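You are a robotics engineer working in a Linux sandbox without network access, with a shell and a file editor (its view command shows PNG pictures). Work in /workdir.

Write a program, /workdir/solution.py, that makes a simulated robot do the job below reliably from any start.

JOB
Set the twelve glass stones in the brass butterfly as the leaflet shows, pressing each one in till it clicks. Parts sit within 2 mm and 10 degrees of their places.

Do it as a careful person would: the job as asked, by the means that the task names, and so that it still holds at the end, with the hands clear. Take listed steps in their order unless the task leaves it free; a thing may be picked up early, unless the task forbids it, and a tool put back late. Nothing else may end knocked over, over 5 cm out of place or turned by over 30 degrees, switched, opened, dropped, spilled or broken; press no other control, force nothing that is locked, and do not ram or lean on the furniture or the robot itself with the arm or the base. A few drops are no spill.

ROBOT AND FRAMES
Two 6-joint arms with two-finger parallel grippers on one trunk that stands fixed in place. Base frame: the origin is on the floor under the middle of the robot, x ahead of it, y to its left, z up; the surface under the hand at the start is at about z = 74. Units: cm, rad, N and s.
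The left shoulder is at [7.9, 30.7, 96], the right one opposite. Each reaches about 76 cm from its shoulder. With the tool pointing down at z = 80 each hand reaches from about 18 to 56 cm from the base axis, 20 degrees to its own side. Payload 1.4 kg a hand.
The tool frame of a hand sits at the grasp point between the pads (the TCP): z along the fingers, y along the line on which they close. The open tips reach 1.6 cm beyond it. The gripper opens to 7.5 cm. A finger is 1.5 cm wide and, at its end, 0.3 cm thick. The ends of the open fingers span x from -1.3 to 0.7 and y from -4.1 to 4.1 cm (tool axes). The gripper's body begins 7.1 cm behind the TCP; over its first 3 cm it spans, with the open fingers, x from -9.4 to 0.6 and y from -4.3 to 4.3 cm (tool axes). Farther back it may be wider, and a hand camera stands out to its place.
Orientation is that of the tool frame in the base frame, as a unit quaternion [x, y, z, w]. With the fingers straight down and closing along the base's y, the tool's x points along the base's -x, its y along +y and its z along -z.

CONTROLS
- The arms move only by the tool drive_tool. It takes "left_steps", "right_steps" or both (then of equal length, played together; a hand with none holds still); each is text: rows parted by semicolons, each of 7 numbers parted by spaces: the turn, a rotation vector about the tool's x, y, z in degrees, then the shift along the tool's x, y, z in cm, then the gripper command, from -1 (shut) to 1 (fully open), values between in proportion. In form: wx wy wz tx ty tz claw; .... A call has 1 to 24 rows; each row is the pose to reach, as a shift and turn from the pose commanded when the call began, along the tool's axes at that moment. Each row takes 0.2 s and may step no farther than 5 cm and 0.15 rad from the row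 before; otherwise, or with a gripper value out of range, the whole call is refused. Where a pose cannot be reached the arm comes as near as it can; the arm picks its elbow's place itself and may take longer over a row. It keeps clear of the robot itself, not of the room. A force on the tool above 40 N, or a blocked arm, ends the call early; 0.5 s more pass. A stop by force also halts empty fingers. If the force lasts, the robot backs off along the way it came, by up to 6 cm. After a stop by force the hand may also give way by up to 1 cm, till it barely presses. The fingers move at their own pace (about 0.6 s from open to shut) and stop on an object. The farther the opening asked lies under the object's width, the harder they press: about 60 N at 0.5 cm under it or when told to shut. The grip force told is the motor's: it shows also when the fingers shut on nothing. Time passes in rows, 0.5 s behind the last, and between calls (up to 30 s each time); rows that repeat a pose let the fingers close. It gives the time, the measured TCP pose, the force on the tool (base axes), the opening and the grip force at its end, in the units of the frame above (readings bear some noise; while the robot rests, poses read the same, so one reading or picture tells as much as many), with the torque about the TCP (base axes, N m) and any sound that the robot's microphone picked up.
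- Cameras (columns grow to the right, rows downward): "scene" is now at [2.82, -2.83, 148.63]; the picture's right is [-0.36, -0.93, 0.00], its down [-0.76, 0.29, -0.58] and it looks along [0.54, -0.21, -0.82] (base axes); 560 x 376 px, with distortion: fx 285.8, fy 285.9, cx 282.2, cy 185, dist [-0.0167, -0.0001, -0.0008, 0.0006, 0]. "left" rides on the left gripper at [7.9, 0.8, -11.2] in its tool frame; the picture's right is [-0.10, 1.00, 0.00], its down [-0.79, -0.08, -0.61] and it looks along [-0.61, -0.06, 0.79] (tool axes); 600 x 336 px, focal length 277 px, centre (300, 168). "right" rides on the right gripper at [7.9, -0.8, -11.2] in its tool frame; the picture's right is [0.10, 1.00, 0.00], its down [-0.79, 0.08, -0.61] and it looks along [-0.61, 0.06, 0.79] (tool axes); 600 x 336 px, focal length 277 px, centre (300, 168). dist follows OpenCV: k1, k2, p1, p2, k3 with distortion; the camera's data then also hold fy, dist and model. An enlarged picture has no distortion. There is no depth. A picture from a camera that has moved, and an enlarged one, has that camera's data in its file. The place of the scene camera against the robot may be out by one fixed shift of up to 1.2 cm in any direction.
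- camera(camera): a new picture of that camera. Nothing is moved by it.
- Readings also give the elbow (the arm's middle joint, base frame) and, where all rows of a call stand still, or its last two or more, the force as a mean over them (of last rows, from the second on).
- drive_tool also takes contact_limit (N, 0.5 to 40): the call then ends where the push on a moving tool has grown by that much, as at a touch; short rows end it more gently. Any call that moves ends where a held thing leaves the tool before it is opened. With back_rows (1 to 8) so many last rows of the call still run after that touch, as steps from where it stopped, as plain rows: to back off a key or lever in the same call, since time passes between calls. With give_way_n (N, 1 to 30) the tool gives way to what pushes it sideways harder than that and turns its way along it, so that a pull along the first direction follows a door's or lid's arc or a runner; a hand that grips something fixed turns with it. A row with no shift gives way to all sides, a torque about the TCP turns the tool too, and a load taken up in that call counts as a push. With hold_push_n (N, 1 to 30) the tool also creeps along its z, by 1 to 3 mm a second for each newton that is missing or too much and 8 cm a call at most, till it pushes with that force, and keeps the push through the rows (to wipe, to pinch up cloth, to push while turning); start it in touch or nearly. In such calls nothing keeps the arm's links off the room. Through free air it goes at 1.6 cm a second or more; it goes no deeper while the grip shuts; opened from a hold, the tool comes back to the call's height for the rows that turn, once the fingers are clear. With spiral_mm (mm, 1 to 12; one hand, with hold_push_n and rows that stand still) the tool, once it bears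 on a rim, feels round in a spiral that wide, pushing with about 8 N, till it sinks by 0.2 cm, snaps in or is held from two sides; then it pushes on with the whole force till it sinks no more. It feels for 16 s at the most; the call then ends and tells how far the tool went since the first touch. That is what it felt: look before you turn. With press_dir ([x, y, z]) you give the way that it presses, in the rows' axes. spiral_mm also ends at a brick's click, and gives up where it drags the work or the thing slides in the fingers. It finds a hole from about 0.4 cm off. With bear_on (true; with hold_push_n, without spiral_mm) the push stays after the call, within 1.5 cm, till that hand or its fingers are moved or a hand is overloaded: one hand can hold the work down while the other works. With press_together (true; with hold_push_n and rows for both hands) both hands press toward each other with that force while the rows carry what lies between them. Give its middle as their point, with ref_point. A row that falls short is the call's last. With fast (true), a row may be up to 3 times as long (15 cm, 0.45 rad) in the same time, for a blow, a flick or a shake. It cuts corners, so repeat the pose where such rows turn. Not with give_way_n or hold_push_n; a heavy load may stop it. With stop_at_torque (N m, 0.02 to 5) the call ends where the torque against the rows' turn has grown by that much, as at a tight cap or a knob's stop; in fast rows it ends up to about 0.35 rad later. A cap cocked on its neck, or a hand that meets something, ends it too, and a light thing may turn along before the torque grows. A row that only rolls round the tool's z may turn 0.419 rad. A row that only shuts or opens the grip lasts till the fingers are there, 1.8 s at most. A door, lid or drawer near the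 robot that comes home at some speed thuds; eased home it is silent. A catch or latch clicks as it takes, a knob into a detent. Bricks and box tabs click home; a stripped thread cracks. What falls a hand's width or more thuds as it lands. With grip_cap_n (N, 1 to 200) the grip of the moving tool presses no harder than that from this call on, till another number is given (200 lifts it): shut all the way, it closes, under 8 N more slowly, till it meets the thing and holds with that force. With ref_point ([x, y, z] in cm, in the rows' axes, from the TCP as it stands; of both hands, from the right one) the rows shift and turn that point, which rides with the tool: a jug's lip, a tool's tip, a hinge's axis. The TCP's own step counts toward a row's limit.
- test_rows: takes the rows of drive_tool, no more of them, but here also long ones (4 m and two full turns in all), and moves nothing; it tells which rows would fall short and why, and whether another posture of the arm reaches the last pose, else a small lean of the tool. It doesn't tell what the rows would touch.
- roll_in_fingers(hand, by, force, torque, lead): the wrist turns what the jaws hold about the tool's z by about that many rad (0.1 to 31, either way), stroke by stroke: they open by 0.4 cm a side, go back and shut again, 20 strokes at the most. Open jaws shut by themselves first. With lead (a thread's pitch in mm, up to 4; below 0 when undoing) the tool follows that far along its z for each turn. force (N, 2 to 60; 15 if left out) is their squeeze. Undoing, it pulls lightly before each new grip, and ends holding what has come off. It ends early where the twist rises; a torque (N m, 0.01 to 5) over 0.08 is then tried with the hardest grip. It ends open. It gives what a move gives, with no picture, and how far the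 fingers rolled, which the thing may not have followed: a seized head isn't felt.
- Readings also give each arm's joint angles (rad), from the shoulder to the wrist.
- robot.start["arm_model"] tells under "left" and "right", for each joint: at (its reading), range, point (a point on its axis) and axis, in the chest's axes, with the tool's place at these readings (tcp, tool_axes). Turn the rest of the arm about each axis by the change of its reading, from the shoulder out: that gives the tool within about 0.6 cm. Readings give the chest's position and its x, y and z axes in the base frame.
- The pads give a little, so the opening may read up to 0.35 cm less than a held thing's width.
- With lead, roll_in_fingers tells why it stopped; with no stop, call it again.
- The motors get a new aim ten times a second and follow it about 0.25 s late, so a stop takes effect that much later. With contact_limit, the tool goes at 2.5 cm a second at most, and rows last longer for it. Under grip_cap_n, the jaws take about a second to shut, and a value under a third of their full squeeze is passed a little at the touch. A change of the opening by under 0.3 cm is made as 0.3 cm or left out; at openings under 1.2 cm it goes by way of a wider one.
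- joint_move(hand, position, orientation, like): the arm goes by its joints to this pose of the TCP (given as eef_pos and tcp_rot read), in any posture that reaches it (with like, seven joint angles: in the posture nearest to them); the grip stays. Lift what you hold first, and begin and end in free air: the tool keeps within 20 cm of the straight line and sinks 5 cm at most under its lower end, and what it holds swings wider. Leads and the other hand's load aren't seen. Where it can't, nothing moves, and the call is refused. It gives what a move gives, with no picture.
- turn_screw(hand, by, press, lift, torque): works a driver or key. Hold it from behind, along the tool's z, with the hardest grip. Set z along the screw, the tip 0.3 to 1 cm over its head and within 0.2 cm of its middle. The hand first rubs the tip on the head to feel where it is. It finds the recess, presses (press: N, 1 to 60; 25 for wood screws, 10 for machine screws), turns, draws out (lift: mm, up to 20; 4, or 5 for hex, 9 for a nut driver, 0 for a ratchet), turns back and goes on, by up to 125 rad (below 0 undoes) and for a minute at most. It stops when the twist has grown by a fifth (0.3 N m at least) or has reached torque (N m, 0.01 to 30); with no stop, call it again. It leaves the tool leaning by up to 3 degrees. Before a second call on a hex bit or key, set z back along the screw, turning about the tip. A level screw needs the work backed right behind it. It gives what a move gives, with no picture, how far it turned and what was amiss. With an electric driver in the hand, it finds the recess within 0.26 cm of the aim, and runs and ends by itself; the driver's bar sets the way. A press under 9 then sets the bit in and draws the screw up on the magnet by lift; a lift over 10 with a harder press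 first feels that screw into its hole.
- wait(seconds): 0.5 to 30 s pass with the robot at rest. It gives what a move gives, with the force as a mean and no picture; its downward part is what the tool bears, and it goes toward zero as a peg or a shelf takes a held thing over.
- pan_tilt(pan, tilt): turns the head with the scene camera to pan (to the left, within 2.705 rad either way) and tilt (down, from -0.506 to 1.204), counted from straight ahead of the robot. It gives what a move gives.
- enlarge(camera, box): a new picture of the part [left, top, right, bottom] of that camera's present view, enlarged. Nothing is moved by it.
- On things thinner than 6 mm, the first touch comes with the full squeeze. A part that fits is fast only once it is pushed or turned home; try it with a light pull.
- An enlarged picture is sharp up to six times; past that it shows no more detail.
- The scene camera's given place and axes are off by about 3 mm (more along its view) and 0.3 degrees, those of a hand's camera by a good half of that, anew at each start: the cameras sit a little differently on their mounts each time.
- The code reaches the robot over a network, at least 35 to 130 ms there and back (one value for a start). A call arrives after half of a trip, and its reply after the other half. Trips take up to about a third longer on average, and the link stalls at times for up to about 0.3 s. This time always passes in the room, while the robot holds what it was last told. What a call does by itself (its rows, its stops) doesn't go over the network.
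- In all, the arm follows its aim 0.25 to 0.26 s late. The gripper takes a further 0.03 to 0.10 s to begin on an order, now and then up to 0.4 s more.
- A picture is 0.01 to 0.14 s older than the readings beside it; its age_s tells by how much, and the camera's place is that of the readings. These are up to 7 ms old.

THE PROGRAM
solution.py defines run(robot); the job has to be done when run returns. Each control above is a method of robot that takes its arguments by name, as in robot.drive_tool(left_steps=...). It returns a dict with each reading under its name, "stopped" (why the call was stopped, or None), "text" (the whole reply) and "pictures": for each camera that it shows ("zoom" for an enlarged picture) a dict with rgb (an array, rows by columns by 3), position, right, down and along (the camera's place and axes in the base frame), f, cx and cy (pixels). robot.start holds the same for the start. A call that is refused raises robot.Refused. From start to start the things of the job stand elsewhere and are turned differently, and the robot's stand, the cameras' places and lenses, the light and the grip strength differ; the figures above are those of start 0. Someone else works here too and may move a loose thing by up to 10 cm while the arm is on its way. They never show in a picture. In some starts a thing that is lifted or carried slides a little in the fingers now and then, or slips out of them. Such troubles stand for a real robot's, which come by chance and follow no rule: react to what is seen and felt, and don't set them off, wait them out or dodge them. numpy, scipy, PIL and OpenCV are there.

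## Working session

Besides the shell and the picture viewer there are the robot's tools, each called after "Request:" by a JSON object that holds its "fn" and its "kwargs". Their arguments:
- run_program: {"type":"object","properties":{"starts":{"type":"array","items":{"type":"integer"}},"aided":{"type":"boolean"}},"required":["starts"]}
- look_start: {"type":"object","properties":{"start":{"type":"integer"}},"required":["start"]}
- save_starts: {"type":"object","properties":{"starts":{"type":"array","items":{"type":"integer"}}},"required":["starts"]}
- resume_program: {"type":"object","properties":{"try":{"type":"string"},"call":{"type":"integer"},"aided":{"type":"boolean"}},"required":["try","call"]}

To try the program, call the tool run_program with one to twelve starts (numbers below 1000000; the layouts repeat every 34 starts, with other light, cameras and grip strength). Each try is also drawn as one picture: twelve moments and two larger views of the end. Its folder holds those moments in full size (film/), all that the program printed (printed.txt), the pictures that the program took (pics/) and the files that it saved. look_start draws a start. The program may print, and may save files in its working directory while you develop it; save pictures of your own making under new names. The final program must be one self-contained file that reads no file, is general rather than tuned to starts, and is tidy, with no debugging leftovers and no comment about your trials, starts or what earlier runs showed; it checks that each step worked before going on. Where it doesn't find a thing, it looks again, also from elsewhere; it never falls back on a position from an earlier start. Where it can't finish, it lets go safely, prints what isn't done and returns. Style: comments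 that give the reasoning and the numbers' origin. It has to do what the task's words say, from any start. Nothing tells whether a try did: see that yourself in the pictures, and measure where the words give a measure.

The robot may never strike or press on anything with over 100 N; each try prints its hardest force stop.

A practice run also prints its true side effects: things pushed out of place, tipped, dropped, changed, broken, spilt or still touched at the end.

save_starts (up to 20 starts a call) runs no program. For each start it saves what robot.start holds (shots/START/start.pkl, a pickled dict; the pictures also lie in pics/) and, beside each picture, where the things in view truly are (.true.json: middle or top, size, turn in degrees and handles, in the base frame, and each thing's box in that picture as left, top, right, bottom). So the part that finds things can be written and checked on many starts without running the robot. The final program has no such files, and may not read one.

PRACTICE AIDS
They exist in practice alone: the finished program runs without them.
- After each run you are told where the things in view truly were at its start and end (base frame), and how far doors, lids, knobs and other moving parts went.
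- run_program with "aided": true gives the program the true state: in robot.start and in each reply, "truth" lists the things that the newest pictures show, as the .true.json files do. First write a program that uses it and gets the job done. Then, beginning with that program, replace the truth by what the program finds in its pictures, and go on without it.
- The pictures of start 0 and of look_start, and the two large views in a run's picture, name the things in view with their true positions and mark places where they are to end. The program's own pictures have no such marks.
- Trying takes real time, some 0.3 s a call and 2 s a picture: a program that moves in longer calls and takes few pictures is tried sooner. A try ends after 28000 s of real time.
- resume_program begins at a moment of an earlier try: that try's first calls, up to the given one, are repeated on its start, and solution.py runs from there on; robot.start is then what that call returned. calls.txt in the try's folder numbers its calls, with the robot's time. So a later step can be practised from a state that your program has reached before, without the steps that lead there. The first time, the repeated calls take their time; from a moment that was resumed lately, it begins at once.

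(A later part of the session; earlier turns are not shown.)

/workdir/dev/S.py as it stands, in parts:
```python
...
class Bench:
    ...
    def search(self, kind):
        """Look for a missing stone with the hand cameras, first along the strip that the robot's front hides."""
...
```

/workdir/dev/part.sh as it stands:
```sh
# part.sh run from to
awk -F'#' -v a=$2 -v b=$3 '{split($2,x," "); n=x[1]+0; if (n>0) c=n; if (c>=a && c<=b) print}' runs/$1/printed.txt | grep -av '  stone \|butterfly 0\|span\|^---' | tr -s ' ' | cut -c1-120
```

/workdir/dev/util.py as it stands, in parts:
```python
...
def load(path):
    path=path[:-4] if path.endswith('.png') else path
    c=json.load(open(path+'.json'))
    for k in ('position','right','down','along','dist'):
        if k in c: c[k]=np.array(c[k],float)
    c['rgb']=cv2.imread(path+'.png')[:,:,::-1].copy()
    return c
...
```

```bash
cd /workdir && sh dev/part.sh 024_start22 250 400 | cut -c1-170
```

```text
#252 == bezel 5 pink
#255 found pink [ 23.51 -26.02 74.32] tilt 29 score 0.92 rival 0.46 TRUE [ 23. -25.5 75.2] 30
#256 grasp cost 4.9 lean -8 q [0.07 0.26 2.57 0.38 0.09 0.52] width 1.8
#258 settled 0 [0.27 0. 0.07] yaw 0.0
#259 again [-0.3 0.04 0.08] tilt 27 score 0.73 colour 1.00
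#264 settled 4 [0.01 0.02 0.05] yaw -0.4
#265 width 1.71 [-0.08 -0.03 0. ]
#267 held [ 0.03 -0.08 0.04] rot [-3. 1. 0.] score 1.40
#267 seating cost 3.5 lean -33 q [-0.15 1.3 0.77 1.2 0.57 1.25]
#272 held [0. 0. 0.] rot [0. 0. 0.] score 1.24
#272 sight 263 [-0.08 -0.36 0.17] [-0. -0.1 -0.1]
#272 lead 146 slope 0.20 doubt 0.25
#275 sight 241 [-0.2 0.53 0.2 ] [ 0. -0.4 0.7]
#275 drift [-0.2 0.53 0.03]
#276 settled 0 [-0. 0.04 0.1 ] yaw 0.1
#277 worked [-0.17 -0. 0.17]
#278 press 10 False [-2.0, -0.3, 10.8] [-0.17 -0.03 -0.23]
#279 press 16 False [1.5, -1.2, 15.3] [-0.26 -0.01 -0.43]
#280 press 22 False [-3.5, -0.3, 23.1] [-0.38 -0.08 -0.64]
#281 attempt 0 clicked False
#284 held [0. 0. 0.] rot [0. 0. 0.] score 1.46
#284 sight 259 [ 0.04 -0.12 0.29] [-0. -0.2 -0.5]
#284 lead 146 slope 0.20 doubt 0.25
#287 sight 240 [-0.14 0.18 0.2 ] [ 0. -0.5 0.3]
#287 drift [-0.14 0.18 -0.09]
#291 settled 3 [-0.05 0.04 -0.05] yaw -0.2
#292 worked [-0.32 -0.08 0. ]
#293 press 10 False [-0.7, -0.1, 10.3] [-0.33 -0.11 -0.37]
#294 press 16 False [3.4, -2.1, 17.0] [-0.41 -0.07 -0.59]
#295 press 22 False [0.3, -0.9, 20.7] [-0.44 -0.13 -0.77]
#296 attempt 1 clicked False
#299 held [0. 0. 0.] rot [0. 0. 0.] score 1.33
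#299 sight 255 [-0.16 0.08 0.27] [-0.1 -0.1 -0.6]
#299 lead 236 slope 0.20 doubt 0.25
#302 sight 294 [-0.05 -0.16 0.24] [-0.1 -0.4 -0.3]
#302 drift [-0.05 -0.16 -0.03]
#303 settled 0 [0.07 0. 0.01] yaw -0.1
#304 worked [-0.42 -0.05 0.04]
#305 press 10 False [0.0, -0.7, 11.6] [-0.49 -0.24 -0.37]
#306 press 16 False [3.2, -3.2, 16.1] [-0.48 -0.26 -0.56]
#307 press 22 False [3.4, -2.8, 22.6] [-0.5 -0.29 -0.77]
#308 press 27 False [-0.6, -1.2, 27.6] [-0.56 -0.36 -0.94]
#309 attempt 2 clicked False
#312 held [0. 0. 0.] rot [0. 0. 0.] score 1.36
#312 sight 258 [-0.32 0.12 0.26] [-0. -0.2 -0.9]
#312 lead 55 slope 0.20 doubt 0.25
#315 sight 273 [ 0.54 -0.84 0.25] [ 0. -0.1 -1. ]
#315 drift [ 0.54 -0.84 -0.01]
#320 settled 4 [-0.21 0.02 -0.06] yaw 0.1
#321 worked [0.66 0.44 0.39]
#322 press 10 False [-2.0, 2.1, 10.3] [0.6 0.35 0.04]
#323 press 16 False [-2.0, 1.0, 17.2] [ 0.63 0.28 -0.19]
#324 press 22 False [1.1, 1.8, 22.4] [ 0.64 0.24 -0.37]
#325 press 27 False [-1.0, 1.8, 26.5] [ 0.57 0.23 -0.54]
#326 attempt 3 clicked False
#329 held [0. 0. 0.] rot [0. 0. 0.] score 1.10
#329 sight 258 [-0.62 0.51 0.13] [-0. -0. 0.5]
#329 lead 55 slope 0.20 doubt 0.25
#332 sight 271 [ 0.53 -0.46 0.26] [-0.1 -0.1 -0.4]
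#332 drift [ 0.53 -0.46 0.13]
#337 settled 4 [ 0.08 0.02 -0.16] yaw 0.0
#338 worked [0.61 0.38 0.47]
#339 press 10 False [3.2, 0.1, 11.2] [0.68 0.28 0.14]
#340 press 16 False [-0.6, 1.6, 15.3] [ 0.68 0.24 -0.21]
#341 press 22 False [-1.5, 0.5, 22.4] [ 0.69 0.18 -0.41]
#342 press 27 False [-1.0, 2.3, 26.9] [ 0.67 0.13 -0.56]
#343 press 31 False [3.9, -1.1, 28.6] [ 0.48 0.12 -0.79]
#344 attempt 4 clicked False
#345 put down at [32. -6. 74.38] lean -32 tilt 2 cost 3.4
#355 found pink [32.37 -5.85 74.7 ] tilt 1 score 0.86 rival 0.55 TRUE [31.6 -5.4 75.5] 0
#356 grasp cost 0.0 lean 16 q [ 0.78 0.49 2.09 0.26 0.15 -0.53] width 1.8
#358 settled 0 [0.22 0.01 0.07] yaw -0.4
#359 again [-0.03 -0.1 -0.02] tilt 1 score 0.90 colour 0.96
#365 settled 5 [ 0.13 -0.03 0.03] yaw -0.1
#366 width 1.67 [-0.12 -0.06 -0.02]
#368 held [-0.03 0.02 -0.08] rot [-1. 1. -0.] score 1.38
#368 seating cost 0.0 lean 17 q [ 0.1 0.87 1.39 0.53 -0.02 0.06]
#372 held [0. 0. 0.] rot [0. 0. 0.] score 1.02
#372 sight 411 [-0.37 0.48 0.04] [-0.2 -0.2 0.6]
#372 lead 220 slope 0.20 doubt 0.25
#375 sight 406 [0.06 0.01 0.18] [ 0.1 -0.4 0.1]
#375 drift [0.06 0.01 0.14]
#377 settled 1 [-0.02 0.01 -0.01] yaw 0.1
#378 worked [-0.33 0.15 0.13]
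#379 press 10 False [0.0, 0.5, 12.5] [-0.39 -0.01 -0.09]
#380 press 16 True [-0.1, -0.7, 17.6] [-0.52 0.07 -0.37]
#381 attempt 0 clicked True
#384 == bezel 6 red
#387 found red [ 49.14 -31.08 73.84] tilt 1 score 1.15 rival 0.65 TRUE [ 48.6 -30.3 74.7] 0
#388 grasp cost 0.0 lean 16 q [-0.01 0.69 1.78 0.34 0.04 -0.15] width 1.8
#390 settled 0 [-0.03 -0.03 0.12] yaw -0.2
#391 again [-0.02 0.13 -0.12] tilt 1 score 1.12 colour 0.87
#392 settled 0 [ 0.06 -0.01 0.02] yaw -0.0
#393 width 1.64 [-0.06 -0. -0.08]
#395 held [-0.04 0.02 0.02] rot [ 0. 0. -0.] score 1.55
#395 seating cost 0.0 lean 17 q [ 0.5 0.93 1.27 0.6 0.05 -0.14]
#400 held [0. 0. 0.] rot [0. 0. 0.] score 0.97
#400 sight 390 [0.02 0.27 0.11] [ 0.2 -0.2 -0.3]
#400 lead 174 slope 0.20 doubt 0.28
```

```bash
cd /workdir && sh dev/part.sh 024_start21 150 260 | cut -c1-170; echo ======; sh dev/part.sh 023_start15 35 125 | cut -c1-170
```

```text
#151 == bezel 1 purple
#154 found purple [ 44.82 -23.82 74.11] tilt 34 score 1.10 rival 0.56 TRUE [ 44.2 -23.9 75.2] 33
#155 grasp cost 2.4 lean -4 q [ 0.23 0.84 1.5 0.79 -0.03 -0.27] width 1.6
#157 settled 0 [-0.06 0.01 0.05] yaw -0.1
#158 again [-0.1 -0.22 -0.03] tilt 34 score 1.24 colour 0.98
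#161 settled 2 [-0.11 -0.01 0.01] yaw 0.1
#162 width 1.48 [ 0.12 0.03 -0.01]
#164 held [ 0.15 -0.03 -0.21] rot [-1. 4. -1.] score 0.60
#164 seating cost 0.2 lean 30 q [ 0.14 0.79 1.58 0.17 -0.06 0.03]
#169 held [0. 0. 0.] rot [0. 0. 0.] score 0.34
#169 sight 1009 [-0. -0.06 -0.08] [-0.1 -0.1 -0.1]
#169 lead 175 slope 0.20 doubt 0.42
#172 sight 960 [0. 0.23 0.04] [-0.3 -0.3 0.3]
#172 drift [0. 0.23 0.13]
#175 settled 2 [0.1 0.03 0.08] yaw 0.2
#176 worked [-0.31 0.01 0.34]
#177 press 10 False [0.2, 0.4, 10.9] [-0.49 0.09 0.03]
#178 press 16 False [-2.7, -0.4, 21.0] [-0.72 0.23 -0.26]
#179 press 22 False [-0.4, -0.1, 23.2] [-1.03 0.16 -0.59]
#180 attempt 0 clicked False
#183 held [ 0.01 -0. 0.03] rot [-2. -2. 1.] score 0.45
#183 sight 981 [0.01 0.04 0.16] [-0.1 -0.1 -0.1]
#183 lead 175 slope 0.20 doubt 0.41
#186 sight 1001 [0.03 0.01 0.1 ] [-0.2 -0.3 -0.1]
#186 drift [ 0.03 0.01 -0.07]
#188 settled 1 [-0.04 -0.01 -0.03] yaw -0.1
#189 worked [-0.42 -0.25 0.01]
#190 press 10 False [-2.0, 0.5, 14.3] [-0.55 0.03 -0.31]
#191 press 16 False [-0.1, 0.4, 17.8] [-0.71 -0.03 -0.49]
#192 press 22 False [-2.8, -1.0, 23.1] [-1.03 0.03 -0.82]
#193 attempt 1 clicked False
#196 held [-0.03 0.01 0.04] rot [-4. -3. -0.] score 0.94
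#196 sight 1019 [ 0.01 -0.13 0.09] [-0.1 -0.2 -0.1]
#196 lead 264 slope 0.20 doubt 0.25
#199 sight 1008 [-0.05 -0.11 -0.04] [-0.1 -0.1 -0. ]
#199 drift [-0.05 -0.11 -0.14]
#202 settled 2 [0.11 0.02 0.01] yaw -0.2
#203 worked [-0.04 0.17 0.28]
#204 press 10 False [-1.0, -0.9, 13.0] [-0.27 0.21 -0.12]
#205 press 16 False [-0.9, -0.3, 18.9] [-0.41 0.23 -0.33]
#206 press 22 False [-1.9, 0.2, 21.9] [-0.76 0.26 -0.7 ]
#207 press 27 False [2.1, -0.1, 26.8] [-0.85 0.29 -0.9 ]
#208 attempt 2 clicked False
#208 no seating inf
#209 put down at [ 40. -24. 74.27] lean 24 tilt 6 cost 2.1
#219 found purple [ 40.26 -23.89 74.4 ] tilt 1 score 1.23 rival 0.77 TRUE [ 39.7 -23.7 75.5] 0
#220 grasp cost 0.0 lean 16 q [ 0.21 0.43 2.2 0.16 -0. -0.12] width 1.6
#222 settled 0 [0.1 0.04 0.08] yaw -0.1
#223 again [ 0.03 0.04 -0.04] tilt 1 score 1.14 colour 0.70
#228 settled 4 [ 0. -0.01 -0.01] yaw 0.1
#229 width 1.40 [0.01 0.02 0.02]
#231 held [ 0.03 -0.01 0.12] rot [-0. 0. 0.] score 1.65
#231 seating cost 0.0 lean 17 q [ 0.13 0.96 1.2 0.61 -0.04 0.01]
#236 held [0. 0. 0.] rot [0. 0. 0.] score 1.35
#236 sight 1006 [-0.02 0. -0.07] [-0.1 -0.1 0. ]
#236 lead 355 slope 0.20 doubt 0.32
#239 sight 972 [ 1. -0.34 0.36] [-0.1 -0.5 0. ]
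#239 drift [ 1. -0.34 0.43]
#244 settled 4 [ 0.02 0.1 -0.17] yaw 0.0
#246 worked [-0.16 0.16 0.17]
#247 press 10 False [-1.9, 0.1, 11.1] [-0.25 0.12 -0.15]
#248 press 16 True [-3.3, 0.5, 16.3] [-0.34 0.13 -0.43]
#249 attempt 0 clicked True
#252 == bezel 2 blue
#255 found blue [ 40.12 -12.38 74.59] tilt 0 score 1.43 rival 0.83 TRUE [ 39.5 -12.5 75.5] 0
#256 grasp cost 0.0 lean 20 q [ 0.53 0.49 2.1 0.13 -0.01 -0.09] width 2.7
#258 settled 0 [ 0.08 -0. 0.16] yaw -0.1
#259 again [-0.05 -0.1 -0.15] tilt 1 score 1.21 colour 0.93
======
#35 again [ 0.06 0.08 -0.15] tilt 4 score 0.71 colour 0.86
#40 settled 4 [-0.09 0.03 0.02] yaw -0.1
#41 width 1.17 [ 0.11 -0.04 -0.01]
#43 held [ 0.09 -0.01 -0.18] rot [-0. 1. 0.] score 1.65
#43 seating cost 0.1 lean 25 q [ 0.21 0.99 1.18 0.56 -0.08 0.16]
#48 held [0. 0. 0.] rot [0. 0. 0.] score 1.11
#48 sight 816 [-0.04 0.09 0.03] [ 0.1 -0.1 0.2]
#48 lead 210 slope 0.15 doubt 0.25
#51 sight 869 [ 0.13 -0.24 0.14] [ 0.1 -0.3 -0.2]
#51 drift [ 0.13 -0.24 0.11]
#56 settled 4 [-0.1 -0.02 -0.11] yaw 0.2
#57 worked [0.06 0.11 0.47]
#58 press 10 False [2.4, 0.1, 13.5] [-0.06 0.02 0.23]
#59 press 16 False [1.7, -0.5, 18.8] [-0.21 -0.03 0.1 ]
#60 press 22 False [0.3, -0.2, 22.0] [-0.66 -0.11 -0.35]
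#61 attempt 0 clicked False
#64 held [-0.49 -0. 0.11] rot [0. 9. 0.] score 1.23
#64 sight 828 [ 0. -0.01 0.11] [ 0. -0.2 -0. ]
#64 lead 120 slope 0.15 doubt 0.25
#67 sight 844 [-0.05 0.23 0.15] [-0. -0.2 0.2]
#67 drift [-0.05 0.23 0.05]
#69 settled 1 [-0.09 -0.03 -0.09] yaw -0.0
#70 worked [ 0.07 -0.01 0.53]
#71 press 10 False [-1.3, -0.2, 13.6] [-0.09 0.07 0.31]
#72 press 16 False [-1.3, -0.2, 16.5] [-0.19 -0.01 -0.27]
#73 press 22 False [0.8, 1.1, 22.0] [-0.53 0.05 -0.62]
#74 attempt 1 clicked False
#74 no seating inf
#75 put down at [34. -2. 75.02] lean 32 tilt 1 cost 1.2
#86 found black [33.66 -2.31 75.2 ] tilt 1 score 0.92 rival 0.61 TRUE [33.8 -2.7 75.5] 0
#87 grasp cost 0.1 lean 20 q [ 0.77 0.58 1.97 0.26 0.04 -0.08] width 1.3
#89 settled 0 [ 0.11 0.02 -0.01] yaw 0.3
#90 again [ 0.07 -0.12 -0. ] tilt 0 score 0.76 colour 0.97
#91 settled 0 [ 0.12 -0.02 0.03] yaw -0.1
#92 width 1.16 [-0.1 -0.02 -0.08]
#94 held [ 0.08 -0.01 0.01] rot [-0. -0. -0.] score 1.51
#94 seating cost 0.1 lean 20 q [ 0.21 1.07 1.02 0.73 -0.06 0.17]
#99 held [0. 0. 0.] rot [0. 0. 0.] score 1.10
#99 sight 800 [ 0. -0.25 0.01] [-0. -0.1 -0.1]
#99 lead 300 slope 0.15 doubt 0.25
#102 sight 789 [-0.02 0.05 0.04] [ 0.2 -0. 0.1]
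#102 drift [-0.02 0.05 0.03]
#103 settled 0 [-0.07 -0.02 -0.07] yaw -0.3
#104 worked [-0.11 0.27 0.28]
#105 press 10 False [-6.8, -1.0, 11.8] [-0.21 0.03 0.01]
#106 press 16 True [3.1, 0.4, 18.9] [-0.33 0.2 -0.18]
#107 attempt 0 clicked True
#110 == bezel 1 purple
#113 found purple [60.9 -2.2 74.59] tilt 1 score 1.18 rival 0.68 TRUE [60.9 -2.5 74.7] 0
#114 grasp cost 1.6 lean 40 q [ 0.38 1.25 0.81 0.52 0.45 -0.63] width 1.6
#116 settled 0 [-0.22 -0.03 -0.19] yaw 0.2
#117 again [ 0.19 -0.31 -0.02] tilt 0 score 1.10 colour 0.73
#118 settled 0 [-0.08 -0.03 0.01] yaw 0.1
#119 width 1.43 [-0.05 0.02 -0.15]
#121 held [-0.08 0.01 -0.21] rot [ 0. 0. -0.] score 1.22
#121 no seating inf
#122 put down at [34. -2. 75.] lean 40 tilt 1 cost 1.3
```

```bash
cd /workdir && for r in 024_start22 024_start24 023_start16 023_start11 023_start12 024_start21; do echo "## $r"; grep -B3 "Looking afresh" runs/$r/printed.txt | cut -c1-170; done; grep -h "brass 0" runs/02[234]_*/printed.txt | head
```

```text
## 024_start22
#114   again [-0.03 -0.01 -0.09] tilt 23 score 0.91 colour 0.99
#116    settled 1 [ 0.09  0.05 -0.05] yaw 0.1
#117   width 0.00 [ 0.23 -0.08  0.87]
Looking afresh: the fingers did not take the purple stone squarely.
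--
#535   attempt 0 clicked True
#538 == bezel 11 white
#541  found white [23.31 -8.18 72.94] tilt 33 score 0.44 rival 0.65 TRUE [22.2 -7.9 74.7] 0
Looking afresh: the white stone is not where it was seen.
## 024_start24
#167   attempt 0 clicked True
#170 == bezel 3 blue
#176  found blue [ 26.13 -21.3   74.7 ] tilt 33 score 0.17 rival 0.40 TRUE [ 22.5 -23.   74.7] 0
Looking afresh: the blue stone is not where it was seen.
## 023_start16
#121   stone white [59.83  3.17] 0.59
#122   stone green [47.   11.83] 0.47
#125  found black [ 41.89 -46.37  73.66] tilt 6 score 0.02 rival 0.40 TRUE [ 37.6 -38.8  74.7] 0
Looking afresh: the black stone is not where it was seen.
## 023_start11
#101    settled 0 [ 0.22 -0.04  0.23] yaw -0.0
#102   again [-0.02  0.04  0.03] tilt 1 score 0.06 colour 0.00
#102  found purple [ 28.19 -21.46  74.53] tilt 9 score 0.16 rival 0.40 TRUE [ 28.2 -15.9  74.7] 0
Looking afresh: the purple stone is no longer where it was seen.
## 023_start12
#58 == bezel 1 purple
#62  found purple [ 22.47 -22.86  74.69] tilt 125 score 0.29 rival 0.40 TRUE [ 21.3 -21.4  74.7] 0
   >> 64 ["right hand out of reach, approached as far as the arm can: row 11 (row 11: the arm would meet the robot's body; short by 0.2 cm and 0.105 rad)"]
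Looking afresh: the hand fell short of its way.
--
#78   stone pink [ 41.17 -17.17] 0.78
#78   stone white [ 50.83 -24.33] 0.72
#81  found purple [ 22.61 -22.86  74.29] tilt 92 score 0.18 rival 0.40 TRUE [ 21.3 -21.4  74.7] 0
Looking afresh: the purple stone is not where it was seen.
--
#449   attempt 0 clicked True
#452 == bezel 11 white
#455  found white [ 49.29 -24.6   75.11] tilt 150 score 0.18 rival 0.65 TRUE [57.3 -2.1 75. ] 0
Looking afresh: the white stone is not where it was seen.
## 024_start21
#324   held [ 0.14 -0.08  0.1 ] rot [-1. -0.  2.] score 0.21
#324   seating cost 0.3 lean 36 q [ 0.33  0.91  1.41  0.14 -0.17  0.15]
   >> 325 ['stopped in row 24 (right hand): the held thing left the tool; the commanded pose is now the measured one']
Looking afresh: stopped in row 24 (right hand): the held thing left the tool; the commanded pose is now the measured one.
```

```bash
cd /workdir && python3 - <<'E'
import re,glob,numpy as np,collections
S=collections.defaultdict(list)
rows=[]
for f in sorted(glob.glob('runs/02[234]_*/printed.txt')):
    kind=None;cost=None
    for l in open(f):
        m=re.search(r'== bezel \d+ (\w+)',l)
        if m: kind=m[1]
        m=re.search(r'seating cost ([\d.]+) lean (-?\d+)',l)
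        if m: cost,lean=float(m[1]),int(m[2])
        m=re.search(r'lead (\d+) slope ([\d.]+) doubt ([\d.]+)',l)
        if m: lead=int(m[1])
        m=re.search(r'press (\d+) (\w+)',l)
        if m: force=int(m[1])
        m=re.search(r'attempt (\d) clicked (\w+)',l)
        if m: rows.append((f[5:17],kind,cost,lean,lead,int(m[1]),m[2]=='True',force))
first=[r for r in rows if r[5]==0]
print(len(first),sum(r[6] for r in first))
for k in ('black','purple','blue','pink','red','green','white'):
    a=[r for r in first if r[1]==k]; print(k,len(a),sum(not r[6] for r in a))
for lo,hi in ((0,.5),(.5,1.5),(1.5,3),(3,20)):
    a=[r for r in first if lo<=r[2]<hi]; print(lo,hi,len(a),sum(not r[6] for r in a))
print(collections.Counter(r[7] for r in rows if r[6]))
for r in rows:
    if not r[6] or r[5]: print(r)
E
```

```text
291 283
black 25 3
purple 25 1
blue 48 0
pink 49 1
red 48 0
green 48 3
white 48 0
0 0.5 268 6
0.5 1.5 16 1
1.5 3 4 0
3 20 3 1
Counter({16: 231, 10: 57})
('022_start2/p', 'black', 0.1, 27, 219, 0, False, 22)
('022_start2/p', 'black', 0.1, 27, 129, 1, True, 10)
('022_start2/p', 'green', 0.2, 29, 206, 0, False, 22)
('022_start2/p', 'green', 0.2, 29, 147, 1, True, 10)
('023_start14/', 'green', 1.1, 49, 243, 0, False, 22)
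('023_start14/', 'green', 1.1, 49, 244, 1, False, 22)
('023_start14/', 'green', 1.1, 49, 243, 2, True, 16)
('023_start15/', 'black', 0.1, 25, 210, 0, False, 22)
('023_start15/', 'black', 0.1, 25, 120, 1, False, 22)
('024_start20/', 'black', 0.0, 16, 208, 0, False, 22)
('024_start20/', 'black', 0.0, 16, 118, 1, True, 10)
('024_start21/', 'purple', 0.2, 30, 175, 0, False, 22)
('024_start21/', 'purple', 0.2, 30, 175, 1, False, 22)
('024_start21/', 'purple', 0.2, 30, 264, 2, False, 27)
('024_start22/', 'pink', 3.5, -33, 146, 0, False, 22)
('024_start22/', 'pink', 3.5, -33, 146, 1, False, 22)
('024_start22/', 'pink', 3.5, -33, 236, 2, False, 27)
('024_start22/', 'pink', 3.5, -33, 55, 3, False, 27)
('024_start22/', 'pink', 3.5, -33, 55, 4, False, 31)
('024_start28/', 'green', 0.1, 17, 209, 0, False, 22)
('024_start28/', 'green', 0.1, 17, 149, 1, True, 16)
```

```bash
cd /workdir && sh dev/part.sh 024_start22 105 160 | grep -v " stone [a-z]* \[" | cut -c1-170; sh dev/part.sh 024_start22 105 160 | grep "stone purple"; echo; sh dev/part.sh 024_start21 305 365 | grep -v " stone [a-z]* \[" | cut -c1-170
```

```text
#110 found purple [ 42.3 -21.73 74.38] tilt 21 score 0.82 rival 0.41 TRUE [ 41.7 -21.2 75.2] 21
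#111 grasp cost 2.2 lean 0 q [ 0.37 0.65 1.83 0.6 0.01 -1.08] width 2.6
#113 settled 0 [-0.07 0.02 0.05] yaw -0.4
#114 again [-0.03 -0.01 -0.09] tilt 23 score 0.91 colour 0.99
#116 settled 1 [ 0.09 0.05 -0.05] yaw 0.1
#117 width 0.00 [ 0.23 -0.08 0.87]
Looking afresh: the fingers did not take the purple stone squarely.
#137 found purple [ 39.75 -21.21 73.86] tilt 9 score 0.89 rival 0.45 TRUE [ 39.2 -20.7 74.9] 9
#138 grasp cost 0.2 lean 20 q [ 0.34 0.47 2.17 0.28 -0.29 1. ] width 1.6
#140 settled 0 [ 0.03 -0.02 0.05] yaw 0.1
#141 again [-0.05 -0.07 0.05] tilt 8 score 0.92 colour 0.74
#144 settled 2 [ 0.01 -0.01 -0.02] yaw -0.1
#145 width 1.42 [-0.1 -0.06 0.01]
#147 held [ 0.03 0.03 -0.07] rot [-2. 0. 1.] score 1.30
#147 seating cost 0.0 lean 12 q [ 0.34 0.89 1.33 0.67 -0.09 0.22]
#152 held [0. 0. 0.] rot [0. 0. 0.] score 1.09
#152 sight 910 [-0.03 0.03 0.04] [ 0.1 -0.1 0.1]
#152 lead 196 slope 0.20 doubt 0.25
#155 sight 892 [ 0.11 -0.22 0.15] [ 0.1 -0.2 -0.3]
#155 drift [ 0.11 -0.22 0.11]
#157 settled 1 [-0.02 0.01 0.07] yaw -0.0
#158 worked [-0.15 0.02 0.14]
#159 press 10 False [3.3, 1.3, 12.5] [-0.12 -0.06 -0.08]
#160 press 16 True [2.4, 0.9, 18.4] [-0.2 -0.12 -0.3 ]

#305 worked [-0.3 0.14 0.11]
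#306 press 10 False [-1.1, 0.6, 11.6] [-0.33 0.21 -0.17]
#307 press 16 True [2.6, 0.0, 18.4] [-0.38 0.21 -0.45]
#308 attempt 0 clicked True
#311 == bezel 4 pink
#315 found pink [40.36 6.64 74.73] tilt 33 score 1.11 rival 0.48 TRUE [39.7 6.5 75.2] 33
#316 grasp cost 3.3 lean 8 q [ 0.91 1.06 1.02 0.94 0.11 -1.22] width 1.8
#318 settled 0 [-0.2 -0.02 -0.19] yaw 0.1
#319 again [ 0.07 -0.01 -0.03] tilt 33 score 1.07 colour 1.00
#321 settled 1 [ 0.02 0.04 -0.04] yaw -0.2
#322 width 1.62 [0.1 0.14 0.08]
#324 held [ 0.14 -0.08 0.1 ] rot [-1. -0. 2.] score 0.21
#324 seating cost 0.3 lean 36 q [ 0.33 0.91 1.41 0.14 -0.17 0.15]
 >> 325 ['stopped in row 24 (right hand): the held thing left the tool; the commanded pose is now the measured one']
Looking afresh: stopped in row 24 (right hand): the held thing left the tool; the commanded pose is now the measured one
#345 found pink [61.31 -7.55 73.87] tilt 91 score 0.89 rival 0.80 TRUE [60.5 -7.6 74.9] 90
#348 found pink [61.39 -7.97 74.01] tilt 89 score 1.24 rival 0.68 TRUE [60.5 -7.6 74.9] 90
#349 grasp cost 15.8 lean 28 q [ 0.43 1.11 1. 0.47 -0.1 0.1 ] width 1.8
#351 settled 0 [-0.05 -0.07 -0.2 ] yaw 0.1
#352 again [-0.11 0.45 -0.14] tilt 91 score 0.95 colour 1.00
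#354 settled 1 [-0.01 -0.04 -0.02] yaw -0.2
#355 width 1.68 [-0.11 -0.01 -0.01]
#357 held [-0.05 -0. 0.01] rot [-0. 0. 0.] score 1.18
#357 no seating inf
#358 put down at [ 40. -14. 74.55] lean 52 tilt 66 cost 3.8
```

```bash
cd /workdir && cat dev/t17.py; sed -n 108,122p runs/024_start22/calls.txt | cut -c1-160
```

```text
import sys; sys.path.insert(0,'dev')
from util import *
ims=[]
for a in sys.argv[1:]:
    d,n=a.split(':'); pm=picmap('runs/'+d); n=min(pm,key=lambda k:abs(k-int(n))); ims.append(text(load(pm[n])['rgb'],'%s %d'%(d,n)))
sheet(ims,2 if len(ims)<7 else 3,'v/a.png')
108 156.8 s test_rows
109 159.2 s drive_tool
110 159.3 s enlarge
111 166.3 s test_rows
112 170.6 s drive_tool
113 172.0 s drive_tool
114 172.2 s enlarge
115 174.5 s drive_tool
116 175.9 s drive_tool
117 177.2 s drive_tool
118 178.6 s drive_tool
119 179.8 s drive_tool
120 181.8 s drive_tool
121 187.3 s drive_tool
122 190.1 s drive_tool
```

```bash
cd /workdir && rm -rf /tmp/src_024 && cp -r src /tmp/src_024 && cat mk.sh && python3 -m pyflakes --version; python3 - <<'E'
import pickle,numpy as np
s=pickle.load(open('shots/0/start.pkl','rb')) if __import__('os').path.exists('shots/0/start.pkl') else None
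print(s['arm_model']['right'])
E
grep -h -A8 "== bezel 1 purple" runs/02[234]_*/printed.txt | grep "grasp cost" | cut -c1-140 | awk '{print $NF}' | sort | uniq -c; ls shots | tr '\n' ' '; ls v | head -40
```

```text
cd /workdir; cat src/*.py dev/x0.py dev/$1.py > solution.py; python3 -c "import ast;ast.parse(open('solution.py').read())"
{'at': [0.1857, 0.11048, 0.0, 1.54601, 1.48283, 1.56347, 0.18466], 'range': [[-2.58309, 3.01942], [-1.53589, 2.05949], [0.0, 0.0], [0.03491, 3.05433], [-1.53589, 1.53589], [0.03491, 3.10669], [-2.05949, 2.05949]], 'point': [[6.0, -30.0, -4.09], [7.97, -29.63, 0.0], [7.97, -29.63, 0.0], [10.82, -29.09, 26.24], [35.32, -24.49, 30.12], [39.22, -23.76, 22.73], [35.34, -24.46, 19.19]], 'axis': [[0.0, 0.0, 1.0], [-0.1846, 0.9828, 0.0], [0.0, 0.0, 0.0], [-0.1846, 0.9828, 0.0], [-0.1846, 0.9828, 0.0], [-0.9828, -0.1846, -0.0023], [0.0009, 0.0075, -1.0]], 'slides': [False, False, False, False, False, False, False], 'tcp': [30.95, -24.37, 6.09], 'tool_axes': [[-1.0, -0.0009, -0.0009], [-0.0009, 1.0, 0.0075], [0.0009, 0.0075, -1.0]]}
     18 1.6
      1 1.8
      1 2.2
      2 2.6
      1 2.7
0 1 10 11 12 13 14 15 16 17 18 19 2 20 21 22 23 24 25 26 27 28 29 3 30 31 32 33 4 5 6 7 8 9 a.png
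b.png
sc0.png
sc1.png
sc2.png
python3.13: No module named pyflakes
```

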